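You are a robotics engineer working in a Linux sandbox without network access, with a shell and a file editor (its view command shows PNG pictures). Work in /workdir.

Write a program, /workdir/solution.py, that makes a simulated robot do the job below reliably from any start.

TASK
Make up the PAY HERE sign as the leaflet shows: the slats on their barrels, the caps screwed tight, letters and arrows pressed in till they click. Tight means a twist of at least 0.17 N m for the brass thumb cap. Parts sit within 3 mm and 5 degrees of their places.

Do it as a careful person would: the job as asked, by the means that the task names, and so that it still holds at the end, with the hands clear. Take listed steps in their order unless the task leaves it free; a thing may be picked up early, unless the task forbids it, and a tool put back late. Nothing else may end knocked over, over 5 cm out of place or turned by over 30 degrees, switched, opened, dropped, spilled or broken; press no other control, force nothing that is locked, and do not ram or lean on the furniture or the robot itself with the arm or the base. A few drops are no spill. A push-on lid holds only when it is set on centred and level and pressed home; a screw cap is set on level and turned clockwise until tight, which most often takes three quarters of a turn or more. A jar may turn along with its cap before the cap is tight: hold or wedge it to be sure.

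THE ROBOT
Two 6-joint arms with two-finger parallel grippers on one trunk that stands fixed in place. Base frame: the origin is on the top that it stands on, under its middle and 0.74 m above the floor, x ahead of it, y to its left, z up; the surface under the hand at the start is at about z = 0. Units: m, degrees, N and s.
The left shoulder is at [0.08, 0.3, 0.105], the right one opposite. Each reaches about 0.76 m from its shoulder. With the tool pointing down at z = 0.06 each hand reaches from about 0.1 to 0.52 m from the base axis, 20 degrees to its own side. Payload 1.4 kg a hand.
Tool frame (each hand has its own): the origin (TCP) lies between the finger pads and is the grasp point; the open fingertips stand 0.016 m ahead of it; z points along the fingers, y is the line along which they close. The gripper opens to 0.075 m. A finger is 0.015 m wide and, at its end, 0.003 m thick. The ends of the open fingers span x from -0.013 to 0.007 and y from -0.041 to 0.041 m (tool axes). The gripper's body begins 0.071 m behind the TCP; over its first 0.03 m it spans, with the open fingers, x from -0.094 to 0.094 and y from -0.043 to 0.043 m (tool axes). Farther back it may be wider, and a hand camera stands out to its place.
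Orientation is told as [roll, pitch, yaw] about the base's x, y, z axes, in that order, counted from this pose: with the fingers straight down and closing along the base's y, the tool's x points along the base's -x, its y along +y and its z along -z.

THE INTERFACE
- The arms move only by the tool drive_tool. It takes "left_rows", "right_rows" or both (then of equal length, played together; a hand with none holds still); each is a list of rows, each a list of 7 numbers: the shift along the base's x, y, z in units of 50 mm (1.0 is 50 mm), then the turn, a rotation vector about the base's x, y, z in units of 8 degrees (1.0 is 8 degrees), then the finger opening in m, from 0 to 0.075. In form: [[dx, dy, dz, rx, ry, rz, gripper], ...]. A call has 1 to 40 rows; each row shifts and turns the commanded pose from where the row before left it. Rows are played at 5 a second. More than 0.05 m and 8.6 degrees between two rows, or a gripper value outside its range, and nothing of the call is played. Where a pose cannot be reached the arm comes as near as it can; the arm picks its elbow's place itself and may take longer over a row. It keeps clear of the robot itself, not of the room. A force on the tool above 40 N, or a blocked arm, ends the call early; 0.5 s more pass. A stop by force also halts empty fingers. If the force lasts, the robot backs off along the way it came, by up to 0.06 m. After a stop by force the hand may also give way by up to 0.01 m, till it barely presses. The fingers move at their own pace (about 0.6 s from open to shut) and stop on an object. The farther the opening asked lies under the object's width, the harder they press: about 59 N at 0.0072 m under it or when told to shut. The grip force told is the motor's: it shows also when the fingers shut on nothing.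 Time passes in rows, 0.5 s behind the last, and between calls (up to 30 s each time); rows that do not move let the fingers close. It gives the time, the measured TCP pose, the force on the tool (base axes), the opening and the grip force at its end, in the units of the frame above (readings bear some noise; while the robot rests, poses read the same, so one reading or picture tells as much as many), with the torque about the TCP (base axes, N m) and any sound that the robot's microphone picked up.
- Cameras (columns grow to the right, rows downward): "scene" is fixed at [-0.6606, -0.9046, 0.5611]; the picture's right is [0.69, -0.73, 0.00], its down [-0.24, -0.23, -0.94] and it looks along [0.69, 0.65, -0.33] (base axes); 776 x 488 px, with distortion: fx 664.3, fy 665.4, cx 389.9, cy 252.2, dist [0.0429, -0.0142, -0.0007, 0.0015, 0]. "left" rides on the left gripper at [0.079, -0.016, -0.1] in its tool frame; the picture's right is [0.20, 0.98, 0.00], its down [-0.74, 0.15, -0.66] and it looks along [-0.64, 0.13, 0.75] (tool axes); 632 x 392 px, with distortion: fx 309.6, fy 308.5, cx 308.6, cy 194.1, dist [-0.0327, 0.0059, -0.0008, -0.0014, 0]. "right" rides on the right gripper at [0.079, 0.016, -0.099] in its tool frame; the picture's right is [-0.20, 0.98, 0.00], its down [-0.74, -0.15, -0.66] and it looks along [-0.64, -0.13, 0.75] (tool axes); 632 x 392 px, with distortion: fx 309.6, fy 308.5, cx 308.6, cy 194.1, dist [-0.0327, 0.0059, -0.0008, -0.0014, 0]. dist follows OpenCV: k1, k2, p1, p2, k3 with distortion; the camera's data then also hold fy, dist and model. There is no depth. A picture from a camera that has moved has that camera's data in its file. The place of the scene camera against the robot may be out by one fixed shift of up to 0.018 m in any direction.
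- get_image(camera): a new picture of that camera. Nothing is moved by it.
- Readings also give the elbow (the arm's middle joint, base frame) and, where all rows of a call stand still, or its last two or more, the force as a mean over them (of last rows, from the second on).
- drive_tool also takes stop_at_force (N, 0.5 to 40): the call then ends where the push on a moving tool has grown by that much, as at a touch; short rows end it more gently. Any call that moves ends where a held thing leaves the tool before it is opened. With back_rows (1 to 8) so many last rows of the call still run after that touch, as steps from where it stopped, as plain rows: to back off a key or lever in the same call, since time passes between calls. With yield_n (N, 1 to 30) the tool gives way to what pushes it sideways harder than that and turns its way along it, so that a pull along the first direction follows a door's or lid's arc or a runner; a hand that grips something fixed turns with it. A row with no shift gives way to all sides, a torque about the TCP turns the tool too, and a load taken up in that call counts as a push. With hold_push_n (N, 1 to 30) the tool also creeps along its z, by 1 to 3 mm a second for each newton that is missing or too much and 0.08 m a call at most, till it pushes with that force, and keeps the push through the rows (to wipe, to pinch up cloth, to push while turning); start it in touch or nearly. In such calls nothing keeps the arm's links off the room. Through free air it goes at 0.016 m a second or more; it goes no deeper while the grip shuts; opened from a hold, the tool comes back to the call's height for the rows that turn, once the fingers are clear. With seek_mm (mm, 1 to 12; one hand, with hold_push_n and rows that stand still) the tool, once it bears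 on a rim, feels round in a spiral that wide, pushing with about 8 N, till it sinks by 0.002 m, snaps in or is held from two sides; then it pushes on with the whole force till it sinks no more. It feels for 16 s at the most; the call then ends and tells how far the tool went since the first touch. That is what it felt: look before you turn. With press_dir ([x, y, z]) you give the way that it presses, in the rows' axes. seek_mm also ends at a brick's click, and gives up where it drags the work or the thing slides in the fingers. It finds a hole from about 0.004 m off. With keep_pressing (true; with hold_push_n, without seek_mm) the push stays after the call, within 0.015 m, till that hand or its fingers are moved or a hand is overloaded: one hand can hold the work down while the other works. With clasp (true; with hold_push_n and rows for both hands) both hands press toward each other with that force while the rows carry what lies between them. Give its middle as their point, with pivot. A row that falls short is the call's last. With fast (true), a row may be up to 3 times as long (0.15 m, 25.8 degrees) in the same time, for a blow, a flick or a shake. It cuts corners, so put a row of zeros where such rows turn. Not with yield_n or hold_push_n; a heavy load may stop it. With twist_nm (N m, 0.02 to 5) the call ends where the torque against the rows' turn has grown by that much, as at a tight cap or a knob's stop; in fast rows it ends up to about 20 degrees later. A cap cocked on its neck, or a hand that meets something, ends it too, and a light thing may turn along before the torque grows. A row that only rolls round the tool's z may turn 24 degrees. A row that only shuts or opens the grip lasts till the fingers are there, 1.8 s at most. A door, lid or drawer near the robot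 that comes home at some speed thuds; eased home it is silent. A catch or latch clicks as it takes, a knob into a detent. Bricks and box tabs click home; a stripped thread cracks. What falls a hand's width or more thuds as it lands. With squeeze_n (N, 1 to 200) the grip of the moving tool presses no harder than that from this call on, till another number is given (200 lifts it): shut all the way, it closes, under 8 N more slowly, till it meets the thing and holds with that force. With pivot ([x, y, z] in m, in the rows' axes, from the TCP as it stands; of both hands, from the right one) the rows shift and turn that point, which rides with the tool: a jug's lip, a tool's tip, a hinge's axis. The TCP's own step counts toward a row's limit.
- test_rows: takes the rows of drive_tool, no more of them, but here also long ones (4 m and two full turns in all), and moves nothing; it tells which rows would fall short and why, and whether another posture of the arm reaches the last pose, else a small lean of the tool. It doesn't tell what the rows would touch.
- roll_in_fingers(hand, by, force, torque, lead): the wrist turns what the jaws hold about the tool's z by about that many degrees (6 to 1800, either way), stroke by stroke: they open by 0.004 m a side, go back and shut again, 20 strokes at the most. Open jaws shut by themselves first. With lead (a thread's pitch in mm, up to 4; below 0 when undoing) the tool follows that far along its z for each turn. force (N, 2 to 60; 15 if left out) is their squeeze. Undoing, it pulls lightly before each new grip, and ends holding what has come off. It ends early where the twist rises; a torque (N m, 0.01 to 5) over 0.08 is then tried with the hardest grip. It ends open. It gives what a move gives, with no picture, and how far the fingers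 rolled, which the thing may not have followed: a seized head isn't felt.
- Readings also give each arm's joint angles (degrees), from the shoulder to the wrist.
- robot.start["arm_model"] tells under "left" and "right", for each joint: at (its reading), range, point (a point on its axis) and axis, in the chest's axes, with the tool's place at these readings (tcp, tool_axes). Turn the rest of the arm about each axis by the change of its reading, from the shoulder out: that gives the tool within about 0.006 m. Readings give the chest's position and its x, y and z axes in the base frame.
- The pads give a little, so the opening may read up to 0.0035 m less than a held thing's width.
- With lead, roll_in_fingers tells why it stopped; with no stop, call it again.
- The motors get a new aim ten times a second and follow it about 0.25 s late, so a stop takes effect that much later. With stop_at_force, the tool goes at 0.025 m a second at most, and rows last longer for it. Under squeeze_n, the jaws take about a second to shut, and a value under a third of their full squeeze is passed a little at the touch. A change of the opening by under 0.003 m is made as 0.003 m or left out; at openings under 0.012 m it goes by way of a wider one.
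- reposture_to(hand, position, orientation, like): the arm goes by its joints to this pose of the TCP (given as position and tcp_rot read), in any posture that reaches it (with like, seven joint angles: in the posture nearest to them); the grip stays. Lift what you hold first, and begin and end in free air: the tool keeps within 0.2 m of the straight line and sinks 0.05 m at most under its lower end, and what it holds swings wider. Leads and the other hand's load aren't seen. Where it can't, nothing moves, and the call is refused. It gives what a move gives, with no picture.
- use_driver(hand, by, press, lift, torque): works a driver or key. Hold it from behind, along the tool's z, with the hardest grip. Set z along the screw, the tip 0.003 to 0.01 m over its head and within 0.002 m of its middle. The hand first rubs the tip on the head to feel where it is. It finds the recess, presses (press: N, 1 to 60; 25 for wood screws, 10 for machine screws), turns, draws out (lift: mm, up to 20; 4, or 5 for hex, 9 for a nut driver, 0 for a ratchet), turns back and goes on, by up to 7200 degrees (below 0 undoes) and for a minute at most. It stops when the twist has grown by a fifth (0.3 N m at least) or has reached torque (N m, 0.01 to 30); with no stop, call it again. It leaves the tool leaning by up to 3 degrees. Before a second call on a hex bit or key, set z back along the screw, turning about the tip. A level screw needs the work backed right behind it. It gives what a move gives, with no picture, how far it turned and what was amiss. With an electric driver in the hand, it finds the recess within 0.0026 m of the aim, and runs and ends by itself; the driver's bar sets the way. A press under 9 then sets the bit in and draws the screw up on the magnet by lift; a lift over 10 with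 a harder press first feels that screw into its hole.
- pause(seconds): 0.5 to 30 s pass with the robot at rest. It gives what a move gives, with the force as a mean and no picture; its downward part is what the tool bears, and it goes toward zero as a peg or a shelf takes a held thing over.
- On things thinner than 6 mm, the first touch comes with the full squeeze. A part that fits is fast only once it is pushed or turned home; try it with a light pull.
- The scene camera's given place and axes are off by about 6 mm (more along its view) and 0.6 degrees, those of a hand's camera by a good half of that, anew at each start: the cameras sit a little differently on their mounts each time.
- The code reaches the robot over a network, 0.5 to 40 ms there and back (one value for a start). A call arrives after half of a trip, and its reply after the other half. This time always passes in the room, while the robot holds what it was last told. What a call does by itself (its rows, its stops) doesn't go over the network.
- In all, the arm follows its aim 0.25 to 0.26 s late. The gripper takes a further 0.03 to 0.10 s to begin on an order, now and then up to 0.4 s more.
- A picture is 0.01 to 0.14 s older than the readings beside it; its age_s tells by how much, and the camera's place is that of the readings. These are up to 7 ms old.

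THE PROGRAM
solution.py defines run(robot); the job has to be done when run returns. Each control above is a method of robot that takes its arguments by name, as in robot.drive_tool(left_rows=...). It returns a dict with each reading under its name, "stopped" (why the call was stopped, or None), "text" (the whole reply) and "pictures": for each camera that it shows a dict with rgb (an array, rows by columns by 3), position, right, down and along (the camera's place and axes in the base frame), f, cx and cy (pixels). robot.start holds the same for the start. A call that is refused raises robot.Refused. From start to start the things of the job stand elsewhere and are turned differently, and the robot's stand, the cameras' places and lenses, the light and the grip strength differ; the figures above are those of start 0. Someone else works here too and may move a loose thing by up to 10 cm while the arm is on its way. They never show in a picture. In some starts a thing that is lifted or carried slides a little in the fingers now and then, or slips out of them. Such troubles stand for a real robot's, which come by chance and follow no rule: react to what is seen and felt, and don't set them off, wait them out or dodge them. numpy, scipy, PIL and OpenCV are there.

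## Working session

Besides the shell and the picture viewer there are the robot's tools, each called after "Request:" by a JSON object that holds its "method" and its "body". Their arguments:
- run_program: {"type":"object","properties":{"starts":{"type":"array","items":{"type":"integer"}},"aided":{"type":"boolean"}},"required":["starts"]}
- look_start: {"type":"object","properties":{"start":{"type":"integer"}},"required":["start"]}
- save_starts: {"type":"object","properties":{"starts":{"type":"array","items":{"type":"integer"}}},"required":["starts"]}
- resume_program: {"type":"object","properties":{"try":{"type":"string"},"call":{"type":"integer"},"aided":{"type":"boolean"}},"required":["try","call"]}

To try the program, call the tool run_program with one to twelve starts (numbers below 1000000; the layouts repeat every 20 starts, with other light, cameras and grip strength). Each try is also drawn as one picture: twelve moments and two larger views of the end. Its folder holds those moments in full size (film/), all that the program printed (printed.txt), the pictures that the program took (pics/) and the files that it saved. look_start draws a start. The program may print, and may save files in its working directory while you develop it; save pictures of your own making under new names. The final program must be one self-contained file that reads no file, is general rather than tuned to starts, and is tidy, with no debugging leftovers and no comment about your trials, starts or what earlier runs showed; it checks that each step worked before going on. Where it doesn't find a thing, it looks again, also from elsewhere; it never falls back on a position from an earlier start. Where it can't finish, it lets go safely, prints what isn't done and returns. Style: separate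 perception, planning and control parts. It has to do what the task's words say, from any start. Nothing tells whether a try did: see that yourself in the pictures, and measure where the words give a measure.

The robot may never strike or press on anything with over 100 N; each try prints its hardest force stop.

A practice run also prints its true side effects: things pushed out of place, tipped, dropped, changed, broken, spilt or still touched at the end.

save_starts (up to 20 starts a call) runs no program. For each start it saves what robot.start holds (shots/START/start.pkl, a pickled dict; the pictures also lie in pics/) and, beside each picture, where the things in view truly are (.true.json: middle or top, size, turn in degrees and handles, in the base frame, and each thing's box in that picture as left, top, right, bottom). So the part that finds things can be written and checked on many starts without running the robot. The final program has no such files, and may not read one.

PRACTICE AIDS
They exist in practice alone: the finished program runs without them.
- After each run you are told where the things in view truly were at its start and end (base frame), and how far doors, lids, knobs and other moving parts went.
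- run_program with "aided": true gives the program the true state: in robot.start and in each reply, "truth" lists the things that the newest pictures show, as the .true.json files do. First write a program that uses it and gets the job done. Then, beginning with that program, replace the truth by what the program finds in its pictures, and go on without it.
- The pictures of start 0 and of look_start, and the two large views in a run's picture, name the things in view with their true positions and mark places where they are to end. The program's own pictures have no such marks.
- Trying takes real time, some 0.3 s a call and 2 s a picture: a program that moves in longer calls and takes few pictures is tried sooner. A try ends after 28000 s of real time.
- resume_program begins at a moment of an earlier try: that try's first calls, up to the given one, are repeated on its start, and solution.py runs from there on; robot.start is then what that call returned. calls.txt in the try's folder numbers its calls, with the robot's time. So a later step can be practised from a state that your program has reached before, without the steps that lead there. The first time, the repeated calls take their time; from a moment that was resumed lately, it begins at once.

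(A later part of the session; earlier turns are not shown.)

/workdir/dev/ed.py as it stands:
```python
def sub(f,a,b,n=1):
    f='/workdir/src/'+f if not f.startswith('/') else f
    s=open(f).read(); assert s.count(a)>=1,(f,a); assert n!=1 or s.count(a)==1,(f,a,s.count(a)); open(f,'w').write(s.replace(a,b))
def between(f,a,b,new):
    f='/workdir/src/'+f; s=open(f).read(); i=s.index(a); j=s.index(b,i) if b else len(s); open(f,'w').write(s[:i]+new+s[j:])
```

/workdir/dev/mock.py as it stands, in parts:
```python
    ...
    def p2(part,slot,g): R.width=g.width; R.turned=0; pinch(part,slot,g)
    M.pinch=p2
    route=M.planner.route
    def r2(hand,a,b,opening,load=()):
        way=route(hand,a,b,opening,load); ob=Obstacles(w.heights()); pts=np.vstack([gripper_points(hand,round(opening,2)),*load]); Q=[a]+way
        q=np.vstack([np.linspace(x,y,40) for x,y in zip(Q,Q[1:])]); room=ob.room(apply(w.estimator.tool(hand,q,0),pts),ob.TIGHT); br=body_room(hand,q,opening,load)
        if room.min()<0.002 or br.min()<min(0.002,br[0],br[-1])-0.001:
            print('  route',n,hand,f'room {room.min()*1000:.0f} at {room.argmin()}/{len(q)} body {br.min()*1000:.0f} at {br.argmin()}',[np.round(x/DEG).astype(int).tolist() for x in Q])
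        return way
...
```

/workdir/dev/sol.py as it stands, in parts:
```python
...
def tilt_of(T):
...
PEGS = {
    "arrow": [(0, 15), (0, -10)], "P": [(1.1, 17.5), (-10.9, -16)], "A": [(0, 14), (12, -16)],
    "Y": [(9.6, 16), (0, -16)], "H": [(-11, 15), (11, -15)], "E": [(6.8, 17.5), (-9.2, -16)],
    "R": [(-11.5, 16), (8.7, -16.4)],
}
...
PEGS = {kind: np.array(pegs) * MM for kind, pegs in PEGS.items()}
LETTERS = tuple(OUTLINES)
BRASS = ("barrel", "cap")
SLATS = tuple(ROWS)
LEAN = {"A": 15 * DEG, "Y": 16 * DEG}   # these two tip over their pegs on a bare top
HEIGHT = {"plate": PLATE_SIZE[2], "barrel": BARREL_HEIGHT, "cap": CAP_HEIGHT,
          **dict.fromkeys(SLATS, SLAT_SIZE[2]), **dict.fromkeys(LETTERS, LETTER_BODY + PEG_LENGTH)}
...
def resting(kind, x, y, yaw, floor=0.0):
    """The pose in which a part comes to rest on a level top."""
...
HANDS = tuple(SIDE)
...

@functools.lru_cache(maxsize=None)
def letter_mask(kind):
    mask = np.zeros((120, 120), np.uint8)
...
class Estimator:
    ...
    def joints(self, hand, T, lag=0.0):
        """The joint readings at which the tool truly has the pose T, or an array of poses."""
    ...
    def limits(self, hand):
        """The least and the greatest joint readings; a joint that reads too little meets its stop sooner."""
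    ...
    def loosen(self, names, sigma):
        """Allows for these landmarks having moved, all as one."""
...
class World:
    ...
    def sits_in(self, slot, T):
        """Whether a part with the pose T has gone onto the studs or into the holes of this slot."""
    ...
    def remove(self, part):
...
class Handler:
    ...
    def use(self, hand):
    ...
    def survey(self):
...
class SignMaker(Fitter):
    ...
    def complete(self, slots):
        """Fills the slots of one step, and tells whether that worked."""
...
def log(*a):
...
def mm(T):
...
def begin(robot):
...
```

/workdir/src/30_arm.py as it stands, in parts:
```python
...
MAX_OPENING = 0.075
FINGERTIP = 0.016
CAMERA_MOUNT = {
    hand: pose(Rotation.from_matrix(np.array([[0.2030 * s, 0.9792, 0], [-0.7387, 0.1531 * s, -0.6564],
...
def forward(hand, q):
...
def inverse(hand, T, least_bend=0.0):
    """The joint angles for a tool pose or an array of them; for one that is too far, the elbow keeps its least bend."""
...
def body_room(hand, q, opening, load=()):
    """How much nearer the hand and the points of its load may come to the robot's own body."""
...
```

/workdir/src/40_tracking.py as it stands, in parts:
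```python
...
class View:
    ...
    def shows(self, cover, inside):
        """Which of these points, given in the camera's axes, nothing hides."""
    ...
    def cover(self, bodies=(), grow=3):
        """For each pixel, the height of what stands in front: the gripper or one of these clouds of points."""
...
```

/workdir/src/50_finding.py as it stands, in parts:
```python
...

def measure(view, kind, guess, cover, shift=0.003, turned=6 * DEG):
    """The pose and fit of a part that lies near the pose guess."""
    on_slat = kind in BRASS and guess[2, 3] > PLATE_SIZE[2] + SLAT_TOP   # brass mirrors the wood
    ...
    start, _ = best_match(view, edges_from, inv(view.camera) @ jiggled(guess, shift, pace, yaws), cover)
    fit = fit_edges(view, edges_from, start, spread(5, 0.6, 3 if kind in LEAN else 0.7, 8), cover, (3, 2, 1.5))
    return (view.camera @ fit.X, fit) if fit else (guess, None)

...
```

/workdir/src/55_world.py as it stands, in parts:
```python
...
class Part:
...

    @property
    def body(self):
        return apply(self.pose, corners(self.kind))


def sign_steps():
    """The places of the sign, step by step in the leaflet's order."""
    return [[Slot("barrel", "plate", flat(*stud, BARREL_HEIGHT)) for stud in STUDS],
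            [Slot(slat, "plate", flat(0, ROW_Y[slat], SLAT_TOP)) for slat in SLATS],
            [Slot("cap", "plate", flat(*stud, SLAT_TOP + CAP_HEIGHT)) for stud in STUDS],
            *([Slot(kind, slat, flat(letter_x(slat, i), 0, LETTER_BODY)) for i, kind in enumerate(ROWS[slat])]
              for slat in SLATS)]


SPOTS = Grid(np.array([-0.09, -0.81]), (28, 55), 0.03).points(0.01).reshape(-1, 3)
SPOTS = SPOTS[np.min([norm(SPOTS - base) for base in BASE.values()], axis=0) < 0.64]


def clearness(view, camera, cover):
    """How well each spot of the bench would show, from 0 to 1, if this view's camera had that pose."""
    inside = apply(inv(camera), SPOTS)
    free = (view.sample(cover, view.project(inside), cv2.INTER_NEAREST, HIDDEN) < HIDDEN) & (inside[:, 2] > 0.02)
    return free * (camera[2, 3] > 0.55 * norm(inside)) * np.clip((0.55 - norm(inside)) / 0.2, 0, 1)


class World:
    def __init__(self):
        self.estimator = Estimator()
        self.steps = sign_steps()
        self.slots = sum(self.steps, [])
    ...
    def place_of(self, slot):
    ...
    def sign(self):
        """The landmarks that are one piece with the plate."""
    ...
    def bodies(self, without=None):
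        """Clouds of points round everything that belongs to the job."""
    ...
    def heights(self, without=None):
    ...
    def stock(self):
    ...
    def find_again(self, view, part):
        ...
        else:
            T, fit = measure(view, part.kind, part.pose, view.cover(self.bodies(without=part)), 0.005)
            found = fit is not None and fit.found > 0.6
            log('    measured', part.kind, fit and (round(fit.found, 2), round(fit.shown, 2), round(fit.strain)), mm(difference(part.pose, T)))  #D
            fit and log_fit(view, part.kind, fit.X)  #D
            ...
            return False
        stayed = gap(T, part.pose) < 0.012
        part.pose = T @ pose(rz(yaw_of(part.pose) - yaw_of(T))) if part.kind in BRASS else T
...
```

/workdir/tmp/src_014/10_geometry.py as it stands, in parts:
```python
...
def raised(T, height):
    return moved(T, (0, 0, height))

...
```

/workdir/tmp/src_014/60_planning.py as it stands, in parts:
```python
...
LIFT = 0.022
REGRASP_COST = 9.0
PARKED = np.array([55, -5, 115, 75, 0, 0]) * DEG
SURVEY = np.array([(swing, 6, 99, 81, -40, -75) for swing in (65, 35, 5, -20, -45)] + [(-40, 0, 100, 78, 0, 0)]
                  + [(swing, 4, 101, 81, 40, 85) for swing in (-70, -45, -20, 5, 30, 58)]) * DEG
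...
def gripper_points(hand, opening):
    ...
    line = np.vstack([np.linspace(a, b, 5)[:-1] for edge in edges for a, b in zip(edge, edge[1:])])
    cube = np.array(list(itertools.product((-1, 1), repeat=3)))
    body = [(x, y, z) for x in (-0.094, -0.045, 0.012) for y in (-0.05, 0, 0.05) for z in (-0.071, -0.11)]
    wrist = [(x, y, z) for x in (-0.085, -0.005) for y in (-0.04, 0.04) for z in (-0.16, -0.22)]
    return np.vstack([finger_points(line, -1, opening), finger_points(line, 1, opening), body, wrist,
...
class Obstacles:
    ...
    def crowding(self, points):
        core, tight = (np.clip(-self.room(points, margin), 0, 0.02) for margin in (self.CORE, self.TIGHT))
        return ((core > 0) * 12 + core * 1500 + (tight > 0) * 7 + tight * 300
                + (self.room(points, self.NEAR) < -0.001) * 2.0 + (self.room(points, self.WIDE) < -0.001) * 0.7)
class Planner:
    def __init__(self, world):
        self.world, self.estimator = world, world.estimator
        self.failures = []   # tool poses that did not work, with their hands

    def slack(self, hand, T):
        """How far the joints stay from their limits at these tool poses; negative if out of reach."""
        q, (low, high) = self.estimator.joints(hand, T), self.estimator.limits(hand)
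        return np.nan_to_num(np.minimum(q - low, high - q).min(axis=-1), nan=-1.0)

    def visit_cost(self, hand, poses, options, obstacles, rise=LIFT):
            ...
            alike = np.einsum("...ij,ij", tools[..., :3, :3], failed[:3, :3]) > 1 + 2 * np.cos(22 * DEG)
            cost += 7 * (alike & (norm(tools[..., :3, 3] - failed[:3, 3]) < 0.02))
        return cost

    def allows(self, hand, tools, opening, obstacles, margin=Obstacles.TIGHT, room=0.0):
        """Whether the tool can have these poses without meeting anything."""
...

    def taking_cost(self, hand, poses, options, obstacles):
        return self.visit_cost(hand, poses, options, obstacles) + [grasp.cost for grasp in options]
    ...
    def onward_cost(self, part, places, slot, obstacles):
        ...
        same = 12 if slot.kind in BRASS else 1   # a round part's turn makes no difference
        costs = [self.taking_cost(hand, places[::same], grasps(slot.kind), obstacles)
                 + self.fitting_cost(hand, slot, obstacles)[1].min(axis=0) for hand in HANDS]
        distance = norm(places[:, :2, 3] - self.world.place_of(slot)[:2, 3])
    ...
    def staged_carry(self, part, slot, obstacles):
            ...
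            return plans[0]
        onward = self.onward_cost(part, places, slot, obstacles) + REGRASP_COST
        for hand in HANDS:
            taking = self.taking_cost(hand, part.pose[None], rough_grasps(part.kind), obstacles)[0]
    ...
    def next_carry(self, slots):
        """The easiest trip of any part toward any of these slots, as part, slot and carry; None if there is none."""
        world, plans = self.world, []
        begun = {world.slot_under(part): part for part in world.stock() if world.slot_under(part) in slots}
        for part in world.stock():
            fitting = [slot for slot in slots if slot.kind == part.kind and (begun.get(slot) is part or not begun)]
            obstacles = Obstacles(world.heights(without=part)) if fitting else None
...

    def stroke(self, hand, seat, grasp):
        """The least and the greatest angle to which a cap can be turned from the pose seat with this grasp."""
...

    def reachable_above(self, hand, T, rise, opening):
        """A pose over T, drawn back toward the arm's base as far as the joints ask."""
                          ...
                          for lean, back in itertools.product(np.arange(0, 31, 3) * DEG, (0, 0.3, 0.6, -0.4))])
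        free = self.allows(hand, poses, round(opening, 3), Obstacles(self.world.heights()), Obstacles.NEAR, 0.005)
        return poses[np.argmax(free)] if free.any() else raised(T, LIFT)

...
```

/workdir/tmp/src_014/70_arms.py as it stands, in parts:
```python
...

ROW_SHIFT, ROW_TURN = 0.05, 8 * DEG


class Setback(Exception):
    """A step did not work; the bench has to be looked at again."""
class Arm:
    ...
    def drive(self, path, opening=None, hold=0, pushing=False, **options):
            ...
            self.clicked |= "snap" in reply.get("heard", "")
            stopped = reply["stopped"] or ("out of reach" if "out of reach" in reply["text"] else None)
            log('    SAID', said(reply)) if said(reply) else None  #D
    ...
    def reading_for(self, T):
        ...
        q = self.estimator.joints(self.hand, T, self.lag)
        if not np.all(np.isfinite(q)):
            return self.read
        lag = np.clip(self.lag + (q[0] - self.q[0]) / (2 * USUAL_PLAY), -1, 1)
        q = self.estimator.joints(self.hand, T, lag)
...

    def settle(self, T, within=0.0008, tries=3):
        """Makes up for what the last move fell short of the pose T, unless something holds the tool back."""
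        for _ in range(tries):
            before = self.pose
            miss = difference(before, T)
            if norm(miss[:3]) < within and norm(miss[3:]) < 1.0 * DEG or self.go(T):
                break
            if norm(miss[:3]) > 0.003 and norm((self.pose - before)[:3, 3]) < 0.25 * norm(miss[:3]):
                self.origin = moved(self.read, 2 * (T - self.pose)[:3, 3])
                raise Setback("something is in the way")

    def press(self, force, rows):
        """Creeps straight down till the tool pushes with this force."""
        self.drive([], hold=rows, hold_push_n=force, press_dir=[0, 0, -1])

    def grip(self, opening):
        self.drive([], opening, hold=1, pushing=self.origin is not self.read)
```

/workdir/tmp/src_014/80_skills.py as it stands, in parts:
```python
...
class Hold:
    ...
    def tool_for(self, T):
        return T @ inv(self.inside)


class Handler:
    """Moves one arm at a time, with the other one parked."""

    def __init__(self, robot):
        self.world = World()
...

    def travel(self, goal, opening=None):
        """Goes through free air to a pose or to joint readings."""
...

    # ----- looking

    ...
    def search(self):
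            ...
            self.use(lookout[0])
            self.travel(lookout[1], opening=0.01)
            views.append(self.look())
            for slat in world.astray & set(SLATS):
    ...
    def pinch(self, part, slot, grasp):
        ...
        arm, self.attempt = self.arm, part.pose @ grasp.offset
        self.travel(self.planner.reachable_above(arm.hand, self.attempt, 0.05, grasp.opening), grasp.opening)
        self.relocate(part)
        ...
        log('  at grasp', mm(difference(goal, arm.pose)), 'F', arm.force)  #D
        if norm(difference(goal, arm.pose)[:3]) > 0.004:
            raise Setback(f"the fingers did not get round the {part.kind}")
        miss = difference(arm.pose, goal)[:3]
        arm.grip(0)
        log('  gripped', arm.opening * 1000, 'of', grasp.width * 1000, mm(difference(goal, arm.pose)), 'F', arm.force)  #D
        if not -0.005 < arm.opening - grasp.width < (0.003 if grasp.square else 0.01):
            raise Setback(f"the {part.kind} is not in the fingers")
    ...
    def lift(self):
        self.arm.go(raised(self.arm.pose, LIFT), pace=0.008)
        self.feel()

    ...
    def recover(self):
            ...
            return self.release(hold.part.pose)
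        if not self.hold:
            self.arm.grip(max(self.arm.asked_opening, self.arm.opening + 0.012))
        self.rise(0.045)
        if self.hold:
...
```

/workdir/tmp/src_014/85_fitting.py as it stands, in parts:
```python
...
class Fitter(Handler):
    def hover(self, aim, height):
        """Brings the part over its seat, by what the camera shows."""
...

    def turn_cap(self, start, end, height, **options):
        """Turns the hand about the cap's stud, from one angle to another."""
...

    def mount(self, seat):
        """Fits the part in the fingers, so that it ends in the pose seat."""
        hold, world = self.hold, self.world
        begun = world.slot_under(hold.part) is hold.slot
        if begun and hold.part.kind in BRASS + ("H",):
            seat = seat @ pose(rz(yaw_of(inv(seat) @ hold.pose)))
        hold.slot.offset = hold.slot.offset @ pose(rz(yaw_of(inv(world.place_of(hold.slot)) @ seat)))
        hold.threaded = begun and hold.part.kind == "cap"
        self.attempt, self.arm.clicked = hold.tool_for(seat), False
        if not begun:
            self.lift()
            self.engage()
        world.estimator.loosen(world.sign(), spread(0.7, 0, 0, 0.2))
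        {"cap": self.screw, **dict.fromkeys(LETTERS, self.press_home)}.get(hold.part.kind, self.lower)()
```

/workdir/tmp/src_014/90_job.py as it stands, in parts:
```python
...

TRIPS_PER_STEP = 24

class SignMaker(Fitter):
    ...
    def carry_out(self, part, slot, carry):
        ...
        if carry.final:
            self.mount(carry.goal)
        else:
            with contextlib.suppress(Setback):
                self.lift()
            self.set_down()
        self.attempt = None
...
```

```bash
cd /workdir/dev && python3 - <<'E'
from ed import *
f='70_arms.py'
sub(f,'ROW_SHIFT, ROW_TURN = 0.05, 8 * DEG\n','ROW_SHIFT, ROW_TURN = 0.05, 8 * DEG\nSTIFFNESS = 750.0   # N for each metre that the command lies beyond what the tool touches\nOUT_OF_REACH = "out of reach"\n')
sub(f,'("out of reach" if "out of reach" in reply["text"] else None)','(OUT_OF_REACH if OUT_OF_REACH in reply["text"] else None)')
sub(f,'''        if not np.all(np.isfinite(q)):
            return self.read
''','')
between(f,'    def settle(','    def grip(','''    def settle(self, T, within=0.0008, tries=3):
        """Makes up for what the last move fell short of the pose T, unless something holds the tool back."""
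        for _ in range(tries):
            before = self.pose
            miss = difference(before, T)
            if norm(miss[:3]) < within and norm(miss[3:]) < 1.0 * DEG or self.go(T):
                break
            stalled = norm(miss[:3]) > 0.003 and norm((self.pose - before)[:3, 3]) < 0.25 * norm(miss[:3])
            if stalled or norm(self.force) > 12:
                log('    stalled', mm(difference(self.pose, T)), self.force)  #D
                self.origin = moved(self.read, 2 * (self.reading_for(T) - self.read)[:3, 3])
                break
        if norm((T - self.pose)[:3, 3]) > 0.0055:
            raise Setback("something is in the way")

    def press(self, force):
        """Creeps straight down till the tool pushes with this force."""
        self.drive([], hold=18, hold_push_n=force, press_dir=[0, 0, -1])
        self.origin = raised(self.read, -max(0.0, self.force[2]) / STIFFNESS)

    def ease(self):
        """Takes the joints off their stops."""
        low, high = self.estimator.limits(self.hand)
        log('    EASE', self.q / DEG)  #D
        self.drive([forward(self.hand, np.clip(self.q, low + 5 * DEG, high - 5 * DEG))], hold=1)

    def draw_up(self, height):
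        """Goes straight up by this much, however hard the tool was pushing."""
        goal = raised(self.pose, height)
        for _ in range(4):
            if self.go(goal, pace=0.008) == OUT_OF_REACH:
                self.ease()
            if goal[2, 3] - self.pose[2, 3] < 0.5 * height:
                break

''')

f='80_skills.py'
sub(f,'''        return T @ inv(self.inside)

''','''        return T @ inv(self.inside)

    @property
    def load(self):
        return apply(self.inside, skin(self.part.kind))

''')
between(f,'    def travel(','    # ----- looking','''    @property
    def load(self):
        return self.hold.load if self.hold else ()

    def travel(self, goal, opening=None):
        """Goes through free air to a pose or to joint readings."""
        arm = self.arm
        q = goal if goal.ndim == 1 else inverse(arm.hand, arm.reading_for(goal))
        for _ in range(2):
            way = self.planner.route(arm.hand, arm.q, q, max(arm.opening, opening or 0), self.load)
            stopped = arm.swing(*way, opening=opening)
            if not stopped or np.abs(arm.q - q).max() < 6 * DEG:
                return
            if stopped != OUT_OF_REACH:
                break
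            arm.ease()
        raise Setback("the way was blocked")

    def above(self, T, height, opening=None):
        return self.planner.reachable_above(self.arm.hand, T, height, opening or self.arm.opening, self.load)

    def rise(self, height):
        """Draws the hand straight up at first, as far as the arm allows, and then clear."""
        arm = self.arm
        straight = max([0.005] + [z for z in (0.01, 0.015) if self.planner.slack(arm.hand, raised(arm.pose, z)) > 0])
        arm.draw_up(straight)
        arm.go(self.above(raised(arm.pose, -straight), height), pace=0.012)

''')
sub(f,'''    @property
    def load(self):
        return self.hold.load if self.hold else ()
''','''    @property
    def load(self):
        """Points on what the fingers hold, in the tool's axes."""
        return apply(self.hold.inside, skin(self.hold.part.kind)) if self.hold else ()
''')
sub(f,'''
    @property
    def load(self):
        return apply(self.inside, skin(self.part.kind))
''','')
sub(f,'''            self.travel(lookout[1], opening=0.01)
''','''            self.travel(lookout[1])
            if self.arm.opening > 0.015:
                self.arm.grip(0.012)
''')
sub(f,'self.travel(self.planner.reachable_above(arm.hand, self.attempt, 0.05, grasp.opening), grasp.opening)','self.travel(self.above(self.attempt, 0.05, grasp.opening), grasp.opening)')
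sub(f,'''        if norm(difference(goal, arm.pose)[:3]) > 0.004:
            raise Setback(f"the fingers did not get round the {part.kind}")
        miss = difference(arm.pose, goal)[:3]
''','''        miss = difference(arm.pose, goal)[:3]
        if norm(miss[:2]) > 0.004 or abs(miss[2]) > 0.005:
            raise Setback(f"the fingers did not get round the {part.kind}")
''')
sub(f,'''        self.arm.go(raised(self.arm.pose, LIFT), pace=0.008)
''','''        self.arm.draw_up(LIFT)
''')
sub(f,'''        if not self.hold:
            self.arm.grip(max(self.arm.asked_opening, self.arm.opening + 0.012))
''','''        if not self.hold and self.arm.asked_opening == 0:
            self.arm.grip(self.arm.opening + 0.012)
''')

f='85_fitting.py'
between(f,'    def hover(','    def turn_cap(','''    def seat_in_view(self):
        """Looks at the part and the sign, from higher up if the sign is not where it was, and tells the part's seat."""
        hold, world = self.hold, self.world
        self.feel()
        if "plate" in world.astray:
            log('  ASTRAY')  #D
            self.rise(0.09)
            self.feel()
        if "plate" in world.astray:
            self.attempt = None
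            raise Setback("the plate is not where it was")
        seat = world.place_of(hold.slot)
        if self.planner.slack(hold.arm.hand, hold.tool_for(raised(seat, np.array([0, LEAD_IN[hold.part.kind]])))).min() < -1 * DEG:
            raise Setback(f"the {hold.part.kind} cannot be fitted with this grip")
        return seat

    def approach(self):
        hold = self.hold
        self.travel(self.above(hold.tool_for(raised(self.world.place_of(hold.slot), LEAD_IN[hold.part.kind] + 0.006)), 0.02))

    def hover(self, aim, height):
        """Brings the part over its seat, by what the camera shows."""
        arm, hold = self.arm, self.hold
        for _ in range(5):
            seat = self.seat_in_view() @ flat(*aim, 0)
            miss = difference(raised(seat, height), hold.pose)
            log('  hover', mm(miss))  #D
            if norm(miss[:2]) < 0.001 and abs(miss[2]) < 0.002 and norm(miss[3:]) < 1 * DEG:
                break
            if norm(miss[:2]) > 0.02:
                self.approach()
                continue
            arm.go(hold.tool_for(raised(seat, height + max(0.0, 0.4 * miss[2]))), hold.tool_for(raised(seat, height)), pace=0.008)
            arm.settle(hold.tool_for(raised(seat, height)), 0.0007, 2)
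            if norm(miss[:2]) < 0.002 and abs(miss[2]) < 0.004 and norm(miss[3:]) < 1.5 * DEG:
                break
        return seat

    def height(self):
        """How high the part in the fingers stands over its seat."""
        hold = self.hold
        if hold.part.kind in SLATS:   # a slat that rests on one stud swings in the fingers
            self.feel()
        log('  height', mm(difference(self.world.place_of(hold.slot), hold.pose)), self.world.heights_in(hold.slot, hold.pose) * 1000, 'F', self.arm.force)  #D
        return self.world.heights_in(hold.slot, hold.pose).max()

    def rub(self, middle, radius):
        """Rubs the part to and fro across a small star, turning it a little."""
        sway = (0.8 if self.hold.part.kind in SLATS else 2.5) * DEG
        star = [middle @ flat(radius * np.cos(a), radius * np.sin(a), 0, sway * np.sin(0.8 * a)) for a in np.arange(7) * 6 * np.pi / 7]
        self.arm.go(*map(self.hold.tool_for, star + [middle]), pace=0.004, pushing=True)

    def sink(self, seat, command, wanted, radii):
        """Pushes the part toward a height over its seat, and rubs it about till it is as low as wanted; tells how low it got."""
        hold = self.hold
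        self.arm.go(hold.tool_for(raised(seat, command)), pace=0.0035, hold=2, pushing=True)
        middle = moved(raised(seat, command), np.clip((seat - hold.pose)[:3, 3], -0.003, 0.003) * (1, 1, 0))
        for radius in radii:
            if (height := self.height()) < wanted:
                return height
            self.rub(middle, radius)
        return self.height()

    def engage(self):
        """Gets the part onto its studs, or its pegs into their holes."""
        kind = self.hold.part.kind
        lead = LEAD_IN[kind]
        clear, push, sunk = (0.005, 0.008, 0.0032) if kind in SLATS else (0.003, 0.0075, 0.002) if kind == "cap" else (0.003, 0.006, 0.0032)
        self.approach()
        for aim in AIMS:
            height = self.sink(self.hover(aim, lead + clear), lead - push, lead - sunk, (0.0025, 0.004, 0.0055))
            if height < lead - sunk and not (kind == "cap" and height < 0.0018):   # a cap that sinks so far is beside its stud
                return
            self.arm.draw_up(lead + 0.006 - height)
        raise Setback(f"the {kind} does not go into its place")

    def lower(self):
        """Slides a part down its studs or into its holes, and lets go of it."""
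        arm, hold = self.arm, self.hold
        for radius in (0.002, 0.0035, 0.005, 0):
            seat = self.world.place_of(hold.slot)
            arm.go(hold.tool_for(raised(seat, -0.0035)), pace=0.004, hold=2, pushing=True)
            if (height := self.height()) < 0.003 or not radius:
                break
            light = raised(seat, height - 0.005)
            arm.go(hold.tool_for(light), pace=0.004, pushing=True)
            self.rub(light, radius)
        self.release(self.world.place_of(hold.slot))

    def press_home(self, part, slot):
        """Presses a letter with the shut fingertips till it clicks: in its middle, and if need be over each peg."""
        arm, world, pegs = self.arm, self.world, PEGS[slot.kind]
        middle = pegs.mean(axis=0)
        arm.grip(0)
        for spot, force in [(0.6 * middle, 20), (0.6 * middle, 30)] + [(0.75 * peg + 0.25 * middle, 25) for peg in pegs]:
            if arm.clicked:
                break
            before = world.place_of(slot)
            self.look()
            if "plate" in world.astray or gap(before, world.place_of(slot)) > 0.012:
                break
            tool = self.planner.poke(arm.hand, apply(world.place_of(slot), (*spot, 0)), arm.pose)
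            arm.go(raised(tool, 0.02), raised(tool, 0.006), pace=0.008)
            arm.settle(raised(tool, 0.006))
            arm.press(force)
            log('  pressed', force, mm(difference(tool, arm.pose)), 'F', arm.force, arm.clicked)  #D
            self.rise(0.03)
        if not arm.clicked:
            raise Setback(f"the {part.kind} did not click in")
        world.fill(slot, part)

''')
between(f,'    def mount(',None,'''    def mount(self, seat):
        """Fits the part in the fingers, so that it ends in the pose seat."""
        world, part, slot = self.world, self.hold.part, self.hold.slot
        begun = world.slot_under(part) is slot
        if begun and part.kind in BRASS + ("H",):
            seat = seat @ pose(rz(yaw_of(inv(seat) @ self.hold.pose)))
        slot.offset = slot.offset @ pose(rz(yaw_of(inv(world.place_of(slot)) @ seat)))
        self.hold.threaded = begun and part.kind == "cap"
        self.attempt, self.arm.clicked = self.hold.tool_for(seat), False
        if not begun or part.kind in LETTERS:
            self.lift()
            self.engage()
        world.estimator.loosen(world.sign(), spread(0.7, 0, 0, 0.2))
        if part.kind == "cap":
            return self.screw()
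        self.lower()
        if part.kind in LETTERS:
            return self.press_home(part, slot)
        self.relocate(part)


''')

f='60_planning.py'
sub(f,'''        q, (low, high) = self.estimator.joints(hand, T), self.estimator.limits(hand)
        return np.nan_to_num(np.minimum(q - low, high - q).min(axis=-1), nan=-1.0)
''','''        q, (low, high) = self.estimator.joints(hand, T), self.estimator.limits(hand)
        return np.minimum(np.minimum(q - low, high - q).min(axis=-1), (q[..., 2] - STRAIGHTEST_ELBOW) / 3)
''')
sub(f,'REGRASP_COST = 9.0\n','REGRASP_COST = 9.0\nSTRAIGHTEST_ELBOW = 28 * DEG\n')
sub(f,'(core > 0) * 12 + core * 1500','(core > 0) * 35 + core * 2500')
sub(f,'cost += 7 * (alike','cost += 5 * (alike')
sub(f,'''    cube = np.array(list(itertools.product((-1, 1), repeat=3)))
    body = [(x, y, z) for x in (-0.094, -0.045, 0.012) for y in (-0.05, 0, 0.05) for z in (-0.071, -0.11)]
''','''    cube = np.array(list(itertools.product((-1, 0, 1), (-1, 0, 1), (-1, 1))))
    body = [(x, y, z) for x in (-0.094, -0.06, -0.025, 0.012) for y in (-0.05, -0.017, 0.017, 0.05) for z in (-0.071, -0.11)
            if z > -0.1 or abs(y) > 0.04]
''')
sub(f,'''        self.failures = []   # tool poses that did not work, with their hands
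''','''        self.failures = []          # tool poses that did not work, with their hands
        self.detours = Counter()    # how often a kind of part was set down since one was last fitted
''')
between(f,'    def allows(','    def taking_cost(','''    def allows(self, hand, tools, opening, obstacles, margin=Obstacles.TIGHT, room=0.0, load=()):
        """Whether the tool can have these poses without meeting anything."""
        points = np.vstack([gripper_points(hand, opening), *load])
        return ((self.slack(hand, tools) > 1.5 * DEG) & (obstacles.room(apply(tools, points), margin) > room)
                & (body_room(hand, self.estimator.joints(hand, tools), opening, load) > 0.003))

''')
sub(f,'''        costs = [self.taking_cost(hand, places[::same], grasps(slot.kind), obstacles)
''','''        rested = places[::same] @ resting(slot.kind, 0, 0, 0, -HEIGHT[slot.kind])
        costs = [self.taking_cost(hand, rested, grasps(slot.kind), obstacles)
''')
sub(f,'''onward = self.onward_cost(part, places, slot, obstacles) + REGRASP_COST
''','''onward = self.onward_cost(part, places, slot, obstacles) + REGRASP_COST * (1 + self.detours[part.kind] / 2)
''')
sub(f,'''        world, plans = self.world, []
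        begun = {world.slot_under(part): part for part in world.stock() if world.slot_under(part) in slots}
        for part in world.stock():
''','''        world, stock, plans = self.world, self.world.stock(), []
        begun = {world.slot_under(part): part for part in stock if world.slot_under(part) in slots}
        for part in stock:
''')
sub(f,'''    def stroke(self''','''    def poke(self, hand, point, near):
        """The tool pose, much like the pose near, that sets a corner of the shut fingertips on this point."""
        headings, tilts = np.array(list(itertools.product(range(0, 360, 15), (9, 18, -9)))).T * DEG
        tools = pose(rz(headings) @ ry(-tilts) @ DOWN, point)
        tools[:, :3, 3] -= FINGER_CORNER * np.sign(tilts)[:, None] * tools[:, :3, 0] + FINGERTIP * tools[:, :3, 2]
        shut = Grasp(np.eye(4), 0, 0, 0, 0, True, np.eye(4))
        cost = self.visit_cost(hand, raised(tools, 0.004), [shut], Obstacles(self.world.heights()))[:, 0]
        turns = norm(turn_vector(tools[:, :3, :3] @ near[:3, :3].T))
        return tools[np.argmin(np.minimum(cost, 99) + turns / (20 * DEG) + np.abs(tilts - 9 * DEG) / (12 * DEG))]

    def stroke(self''')
sub(f,'''    def reachable_above(self, hand, T, rise, opening):''','''    def reachable_above(self, hand, T, rise, opening, load):''')
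sub(f,'''Obstacles(self.world.heights()), Obstacles.NEAR, 0.005)
        return poses[np.argmax(free)] if free.any() else raised(T, LIFT)''','''Obstacles(self.world.heights()), Obstacles.NEAR, 0.005, load)
        return poses[np.argmax(free)] if free.any() else raised(T, min(rise, LIFT))''')
sub('30_arm.py','FINGERTIP = 0.016\n','FINGERTIP, FINGER_CORNER = 0.016, 0.0055   # along the tool\'s z and x\n')
sub('10_geometry.py','''    return moved(T, (0, 0, height))''','''    """The pose T, or an array of them, lifted by a height or an array of heights."""
    return pose(T[..., :3, :3] + np.zeros(np.shape(height) + (1, 1)), T[..., :3, 3] + np.multiply.outer(height, (0, 0, 1)))''')

f='90_job.py'
sub(f,'TRIPS_PER_STEP = 24','TRIPS_PER_STEP = 32')
sub(f,'''            self.mount(carry.goal)
        else:
''','''            self.mount(carry.goal)
            del self.planner.detours[part.kind]
        else:
            self.planner.detours[part.kind] += 1
''')

f='55_world.py'
sub(f,'''            T, fit = measure(view, part.kind, part.pose, view.cover(self.bodies(without=part)), 0.005)
            found = fit is not None and fit.found > 0.6
''','''            cover = view.cover(self.bodies(without=part))
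            T, fit = measure(view, part.kind, part.pose, cover, 0.005)
            if not fit or fit.found < 0.75:
                wider = measure(view, part.kind, part.pose, cover, 0.018, give=5)
                log('    wider', fit and round(fit.found, 2), wider[1] and round(wider[1].found, 2))  #D
                T, fit = wider if wider[1] and wider[1].found > 0.8 and wider[1].shown > 0.5 else (T, fit)
            found = fit is not None and fit.found > 0.6
''')
sub(f,'stayed = gap(T, part.pose) < 0.012','stayed = gap(T, part.pose) < 0.022')
f='50_finding.py'
sub(f,'''def measure(view, kind, guess, cover, shift=0.003, turned=6 * DEG):
    """The pose and fit of a part that lies near the pose guess."""''','''def measure(view, kind, guess, cover, shift=0.003, turned=6 * DEG, give=1):
    """The pose and fit of a part that lies near the pose guess; give widens what is allowed in height and tilt."""''')
sub(f,'spread(5, 0.6, 3 if kind in LEAN else 0.7, 8)','spread(5, 0.6 * give, max(3 * (kind in LEAN), 0.7 * np.sqrt(give)), 8)')
E
cd .. && grep -n "def raised" -A4 src/10_geometry.py && python3 build.py && cat build.py && cat dev/t5.py | head -30
```

```text
60:def raised(T, height):
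61-    """The pose T, or an array of them, lifted by a height or an array of heights."""
62-    return pose(T[..., :3, :3] + np.zeros(np.shape(height) + (1, 1)), T[..., :3, 3] + np.multiply.outer(height, (0, 0, 1)))
63-
64-
import glob,sys,re
src=''.join(open(f).read() for f in sorted(glob.glob('/workdir/src/[0-9]*.py')))
open('/workdir/dev/sol.py','w').write(src+open('/workdir/dev/tail_rec.py').read()+open('/workdir/dev/tail_log.py').read())
if len(sys.argv)>1 and sys.argv[1]=='final':
    open('/workdir/solution.py','w').write(''.join(l for l in src.splitlines(True) if not l.rstrip().endswith('#D')).rstrip()+'\n')
from util import *
import time,pickle,sol
sol._LOG['file']=open('/dev/null','w')
for s in eval(sys.argv[1]):
    V=[v for v in load_views(f'{"007" if s<10 else "011"}_start{s}')]; w=World(); t=time.time(); w.set_out(V); G=gauge(w,s); line=f'{s} {time.time()-t:.0f}s plate {yaw_of(w.estimator.poses["plate"])/DEG:.0f}'
    pickle.dump(w,open(f'../tmp/w{s}.pkl','wb'))
    for k,n in NEEDED.items():
        if k in SLATS: continue
        P=[p for p in w.loose if p.kind==k]; line+=f' | {k}'+(f' **{len(P)}/{n}**' if len(P)!=n else '')
        for p in P:
            T=G@p.pose; c=apply(T,(0,0,-HEIGHT[k]/2)); tr=[t for t in truth(s) if kind_of(t['name'])==k and norm(t['centre'][:2]-c[:2])<0.02]
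            line+=f' {p.quality:.2f}'+((f'({norm(tr[0]["centre"]-c)*1000:.0f}'+(f',{wrap(yaw_of(T)-tr[0]["yaw"]*DEG)/DEG:.0f}°' if k in LETTERS else '')+(f',t{tilt_of(T)/DEG:.0f}/{tr[0]["tilt"]}' if k in LEAN else '')+')') if tr else (f'@{c[:2]}' if len(P)!=n else '(?)'))
    print(line,flush=True)
```

```bash
cd /workdir/dev && python3 - <<'E'
from ed import *
sub('70_arms.py','''            if goal[2, 3] - self.pose[2, 3] < 0.5 * height:
''','''            if goal[2, 3] - self.pose[2, 3] < 0.5 * height or self.force[2] < -10:
''')
s=open('mock.py').read()
s=s.replace("""    M.pinch=p2
""","""    M.pinch=p2
    rel=M.release
    def r3(T): R.width=0; rel(T)
    M.release=r3
    hgt=M.height
    M.height=lambda:(0.004 if M.hold.part.kind=='cap' else hgt())
""")
open('mock.py','w').write(s)
E
cd .. && python3 build.py && cd dev && (python3 t5.py "range(10)" > ../tmp/t5a.txt & python3 t5.py "range(10,20)" > ../tmp/t5b.txt; wait) ; grep -o "^[0-9]* [0-9]*s\|[a-zA-Z]* \*\*[0-9/]*\*\*" ../tmp/t5a.txt ../tmp/t5b.txt -h | tr '\n' ' '; (timeout 400 python3 mock.py "[0,2,4,6,8]" > ../tmp/ma.txt & timeout 400 python3 mock.py "[11,15,17,18,19]" > ../tmp/mb.txt; wait); cut -c1-260 ../tmp/ma.txt ../tmp/mb.txt
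```

```text
0 22s 1 25s 2 20s 3 18s 4 25s 5 23s 6 19s 7 25s 8 19s 9 19s A **0/1** 10 19s 11 27s 12 18s 13 23s 14 26s 15 19s 16 21s 17 22s arrow **1/2** 18 17s 19 20s 
Still running in the background as job /tmp/bash_jobs.1000/a2a65df20141 (pid 8148).
```

```bash
cd /workdir; cut -c1-260 tmp/ma.txt tmp/mb.txt; for n in 0 2 4 6 8 11 15 17 18 19; do echo "== $n: $(grep PLAN tmp/mock$n.txt | awk '{for(i=1;i<=NF;i++) if($i=="cost") printf "%s:%.0f%s ", $4, $(i+1), ($(i+2)=="STAGED"?"S":"")}')"; done
```

```text
0 cpu 54s sim 1504s calls 688 undone [] plans 24 search 0 []
2 cpu 84s sim 1612s calls 710 undone [] plans 27 search 0 ['c368 t0 SETBACK the cap does not get tight']
4 cpu 55s sim 1217s calls 449 undone [] plans 23 search 0 []
  route 6 right room -189 at 0/80 body 48 at 79 [[-4, 45, 67, 33, 14, -8], [-4, 37, 73, 40, 14, -8], [50, -18, 143, 26, 23, -34]]
6 cpu 41s sim 1427s calls 631 undone [] plans 22 search 0 []
8 cpu 63s sim 1545s calls 712 undone [] plans 25 search 0 []
11 cpu 76s sim 1247s calls 469 undone [] plans 25 search 0 []
15 cpu 79s sim 1546s calls 655 undone [] plans 26 search 0 ['c313 t0 SETBACK the cap does not get tight']
  route 17 left room -0 at 18/80 body 67 at 49 [[-15, 26, 88, 47, -1, -16], [10, -5, 106, 77, -1, -16], [-41, 23, 80, 74, -1, 48]]
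17 cpu 89s sim 1464s calls 459 undone ['arrow', 'H', 'E', 'R', 'E'] plans 20 search 61 []
18 cpu 55s sim 1215s calls 452 undone [] plans 23 search 0 []
19 cpu 61s sim 1560s calls 648 undone [] plans 26 search 0 ['c328 t0 SETBACK the cap does not get tight', 'c506 t0 SETBACK something is in the way']
== 0: barrel:1 barrel:1 barrel:2 barrel:11 oak:5 walnut:10S walnut:1 cap:0 cap:0 cap:5 cap:21S cap:0 arrow:1 P:5 arrow:12S arrow:1 A:13S A:1 Y:16S Y:1 E:1 E:2 H:6 R:9 
== 2: barrel:1 barrel:1 barrel:1 barrel:10S barrel:1 oak:0 walnut:10S walnut:1 cap:0 cap:4 cap:1 cap:10S cap:0 cap:10S cap:0 A:1 Y:1 P:15S P:0 arrow:17S arrow:1 arrow:19S arrow:1 H:0 E:1 R:3 E:9 
== 4: barrel:1 barrel:1 barrel:6 barrel:11S barrel:1 oak:0 walnut:2 cap:0 cap:0 cap:10S cap:0 cap:12S cap:0 P:0 A:0 arrow:6 Y:6 arrow:13S arrow:1 E:0 H:1 R:5 E:9 
== 6: barrel:1 barrel:1 barrel:2 barrel:6 walnut:0 oak:5 cap:0 cap:0 cap:4 cap:23S cap:0 A:1 arrow:1 P:5 Y:9 arrow:15S arrow:1 H:0 E:0 R:4 E:11S E:0 
== 8: barrel:0 barrel:0 barrel:2 barrel:7 oak:5 walnut:10S walnut:1 cap:0 cap:0 cap:4 cap:12S cap:0 arrow:1 P:5 Y:10S Y:0 arrow:15S arrow:1 A:15S A:1 R:0 E:2 H:12 E:20S E:0 
== 11: barrel:1 barrel:1 barrel:10S barrel:1 barrel:14S barrel:1 oak:0 walnut:7 cap:0 cap:2 cap:9S cap:0 cap:10S cap:0 A:0 Y:0 arrow:1 arrow:16S arrow:1 P:17S P:0 H:0 E:1 E:1 R:1 
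== 15: barrel:0 barrel:0 barrel:10S barrel:1 barrel:13S barrel:1 oak:0 walnut:1 cap:0 cap:3 cap:0 cap:10S cap:0 cap:10S cap:0 arrow:1 Y:1 P:4 arrow:15S arrow:1 A:24S A:0 E:0 E:1 R:0 H:11 
== 17: barrel:0 barrel:1 barrel:10S barrel:1 barrel:10S barrel:1 oak:0 walnut:2 cap:0 cap:2 cap:10S cap:0 cap:10S cap:0 A:0 P:1 arrow:16S arrow:1 Y:18S Y:0 
== 18: barrel:0 barrel:1 barrel:1 barrel:10S barrel:0 oak:0 walnut:2 cap:0 cap:0 cap:0 cap:2 arrow:1 arrow:2 Y:14S Y:0 P:16S P:0 A:27S A:1 H:0 E:1 R:4 E:6 
== 19: barrel:1 barrel:1 barrel:2 barrel:7 oak:5 walnut:10S walnut:1 cap:0 cap:0 cap:8 cap:0 cap:24S cap:1 arrow:1 P:4 A:9S A:0 Y:9 Y:2 arrow:12S arrow:1 E:1 R:5 E:12S E:0 H:12 
```

```bash
cd /workdir; grep -B14 -A6 "something is in" tmp/mock19.txt | cut -c1-150
```

```text
c480 t0   height [ 0.4   0.35  2.01  0.    0.   -0.08] [2.01 2.01] F [-0.3 -0.3 -0.4]
c481 t0   height [ 0.01  0.   -3.5  -0.   -0.   -0.  ] [-3.5 -3.5] F [-0.3 -0.3 -0.4]
c487 t0   pressed 20 [-0.94  0.   -5.93 -0.    0.    0.  ] F [-0.3 -0.3 -0.4] True
c489 t0 PLAN Y [289.46 449.37  18.32] slot 13 left cost 9.33 final tilt 20.00 w 44.00 
c494 t0   at grasp [ 0. -0. -0.  0.  0.  0.] F [ 0.   0.4 -0.2]
c495 t0   gripped 44.00 of 44.00 [ 0. -0. -0.  0.  0.  0.] F [ 0.   0.4 -0.2]
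c496 t0   feel Y [-0.  0.  0.  0.  0.  0.]  w 44.00
c497 t0   feel Y [-0.  0.  0.  0.  0.  0.]  w 44.00
c497 t0   hover [-4.79 -3.61 23.   -0.    0.    0.  ]
c498 t0   feel Y [-0.  0.  0.  0.  0.  0.]  w 44.00
c498 t0   hover [-0. -0.  0. -0.  0.  0.]
c499 t0   height [-0.  0.  2. -0.  0.  0.] [2. 2.] F [ 0.   0.4 -0.2]
c500 t0   height [ 0.  -0.  -3.5 -0.   0.   0. ] [-3.5 -3.5] F [ 0.   0.4 -0.2]
c506 t0     stalled [-4.23  1.96 -8.89  2.59  3.62 -0.43] [ 0.   0.4 -0.2]
c506 t0 SETBACK something is in the way
c509 t0 PLAN Y [358.85 -97.14  62.09] slot 13 right cost 1.62 final tilt 0.00 w 44.00 
c514 t0   at grasp [ 0.  0. -0. -0.  0.  0.] F [-0.3 -0.3 -0.4]
c515 t0   gripped 44.00 of 44.00 [ 0.  0. -0. -0.  0.  0.] F [-0.3 -0.3 -0.4]
c516 t0   feel Y [0. 0. 0. 0. 0. 0.]  w 44.00
c517 t0   feel Y [0. 0. 0. 0. 0. 0.]  w 44.00
c517 t0   hover [-0.42 -0.3  22.99 -0.   -0.    0.09]
```

```bash
cd /workdir/dev && python3 - <<'E'
from ed import *
f='60_planning.py'
between(f,'    def poke(','    def stroke(','''    def poke(self, slot, spot, hand_in_use, near):
        """The hand and its pose in the slot's axes for pressing on this spot; best like the pose near."""
        seat, obstacles, options = raised(self.world.place_of(slot), 0.004), Obstacles(self.world.heights()), pokes(spot)
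        turns = norm(turn_vector(np.array([(seat @ option.offset)[:3, :3] @ near[:3, :3].T for option in options])))
        cost = np.array([self.taking_cost(hand, seat[None], options, obstacles)[0] + (turns / (20 * DEG) if hand == hand_in_use else 8)
                         for hand in HANDS])
        side, k = np.unravel_index(np.argmin(cost), cost.shape)
        return HANDS[side], options[k].offset

''')
sub(f,'''@functools.lru_cache(maxsize=None)
def gripper_points(''','''def pokes(spot):
    """The ways to set a corner of the shut fingertips on this spot of a part's top."""
    options = []
    for heading, (tilt, cost) in itertools.product(range(0, 360, 15), ((9, 0), (18, 1), (-9, 1.5), (27, 3))):
        offset = (pose(rz(heading * DEG) @ ry(-tilt * DEG) @ DOWN, (*spot, 0))
                  @ pose(None, (-FINGER_CORNER * np.sign(tilt), 0, -FINGERTIP)))
        options.append(Grasp(offset, 0, 0, tilt * DEG, cost, True, offset))
    return options


@functools.lru_cache(maxsize=None)
def gripper_points(''')
f='85_fitting.py'
between(f,'    def press_home(','    def turn_cap(','''    def poke(self, slot, spot, force):
        """Presses on a spot of a letter with the shut fingertips."""
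        world = self.world
        hand, offset = self.planner.poke(slot, spot, self.arm.hand, self.arm.pose)
        arm, planned = self.use(hand), world.place_of(slot) @ offset
        self.travel(self.above(planned, 0.024, 0.001), opening=0)
        self.look()
        tool = world.place_of(slot) @ offset
        if "plate" in world.astray or gap(planned, tool) > 0.015:
            raise Setback("the plate is not where it was")
        arm.go(raised(tool, 0.006), pace=0.008)
        arm.settle(raised(tool, 0.006))
        arm.press(force)
        log('  pressed', hand, force, 'tilt', tilt_of(tool @ pose(DOWN)) / DEG, mm(tool[:3, 3] - arm.pose[:3, 3]).tolist(), 'F', arm.force, arm.clicked)  #D
        self.rise(0.03)

    def press_home(self, part, slot):
        """Presses a letter till it clicks: in its middle, and if need be over each peg."""
        pegs = PEGS[slot.kind]
        middle = pegs.mean(axis=0)
        presses = [(0.6 * middle, 20), (0.6 * middle, 30)] + [(0.75 * peg + 0.25 * middle, 25) for peg in pegs]
        while not any(arm.clicked for arm in self.arms.values()):
            if not presses:
                raise Setback(f"the {part.kind} did not click in")
            self.poke(slot, *presses.pop(0))
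        self.world.fill(slot, part)

''')
sub(f,"mm(tool[:3, 3] - arm.pose[:3, 3]).tolist()","(arm.pose - tool)[:3, 3] * 1000")
sub(f,'''        self.attempt, self.arm.clicked = self.hold.tool_for(seat), False
''','''        self.attempt = self.hold.tool_for(seat)
        for arm in self.arms.values():
            arm.clicked = False
''')
E
cd .. && python3 build.py && cd dev && timeout 400 python3 mock.py "[19]" | cut -c1-200; grep pressed ../tmp/mock19.txt | cut -c1-80
cat > tail_letters.py <<'E'


def run(robot):
    robot = begin(robot)
    maker = SignMaker(robot)
    maker.survey()
    w = maker.world
    for slot in w.steps[1]:
        slot.done = True
    for slot in w.steps[0] + w.steps[2]:
        w.slots.remove(slot)
    w.sign = lambda: ["plate"]
    w.stock = lambda: w.loose
    w.slot_under = lambda part: next((s for s in w.slots if s.kind == part.kind and not s.done and w.sits_in(s, part.pose)), None)
    w.missing = lambda: set()
    globals()['TRIPS_PER_STEP'] = 7
    maker.complete(w.steps[3] + w.steps[4])
    log('END')
E
cat sol.py tail_letters.py > ../solution.py
```

```text
19 cpu 62s sim 1521s calls 627 undone [] plans 25 search 0 ['c328 t0 SETBACK the cap does not get tight']
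c438 t0   pressed left 20 tilt 9.01 [-0.  0.  6.] F [ 0.   0.4 -0.2] True
c456 t0   pressed left 20 tilt 9.00 [0.03 0.03 6.  ] F [ 0.   0.4 -0.2] True
c487 t0   pressed right 20 tilt 9.00 [ 0.19 -0.21  6.  ] F [-0.3 -0.3 -0.4] True
c506 t0   pressed left 20 tilt 27.00 [0.04 0.03 6.  ] F [ 0.   0.4 -0.2] True
c537 t0   pressed right 20 tilt 9.01 [-0. -0.  6.] F [-0.3 -0.3 -0.4] True
c556 t0   pressed left 20 tilt 9.00 [0.04 0.03 6.  ] F [ 0.   0.4 -0.2] True
c574 t0   pressed left 20 tilt 9.00 [-0.  0.  6.] F [ 0.   0.4 -0.2] True
c605 t0   pressed right 20 tilt 9.00 [ 0.19 -0.21  6.  ] F [-0.3 -0.3 -0.4] True
c624 t0   pressed left 20 tilt 9.01 [-0.  0.  6.] F [ 0.   0.4 -0.2] True
```

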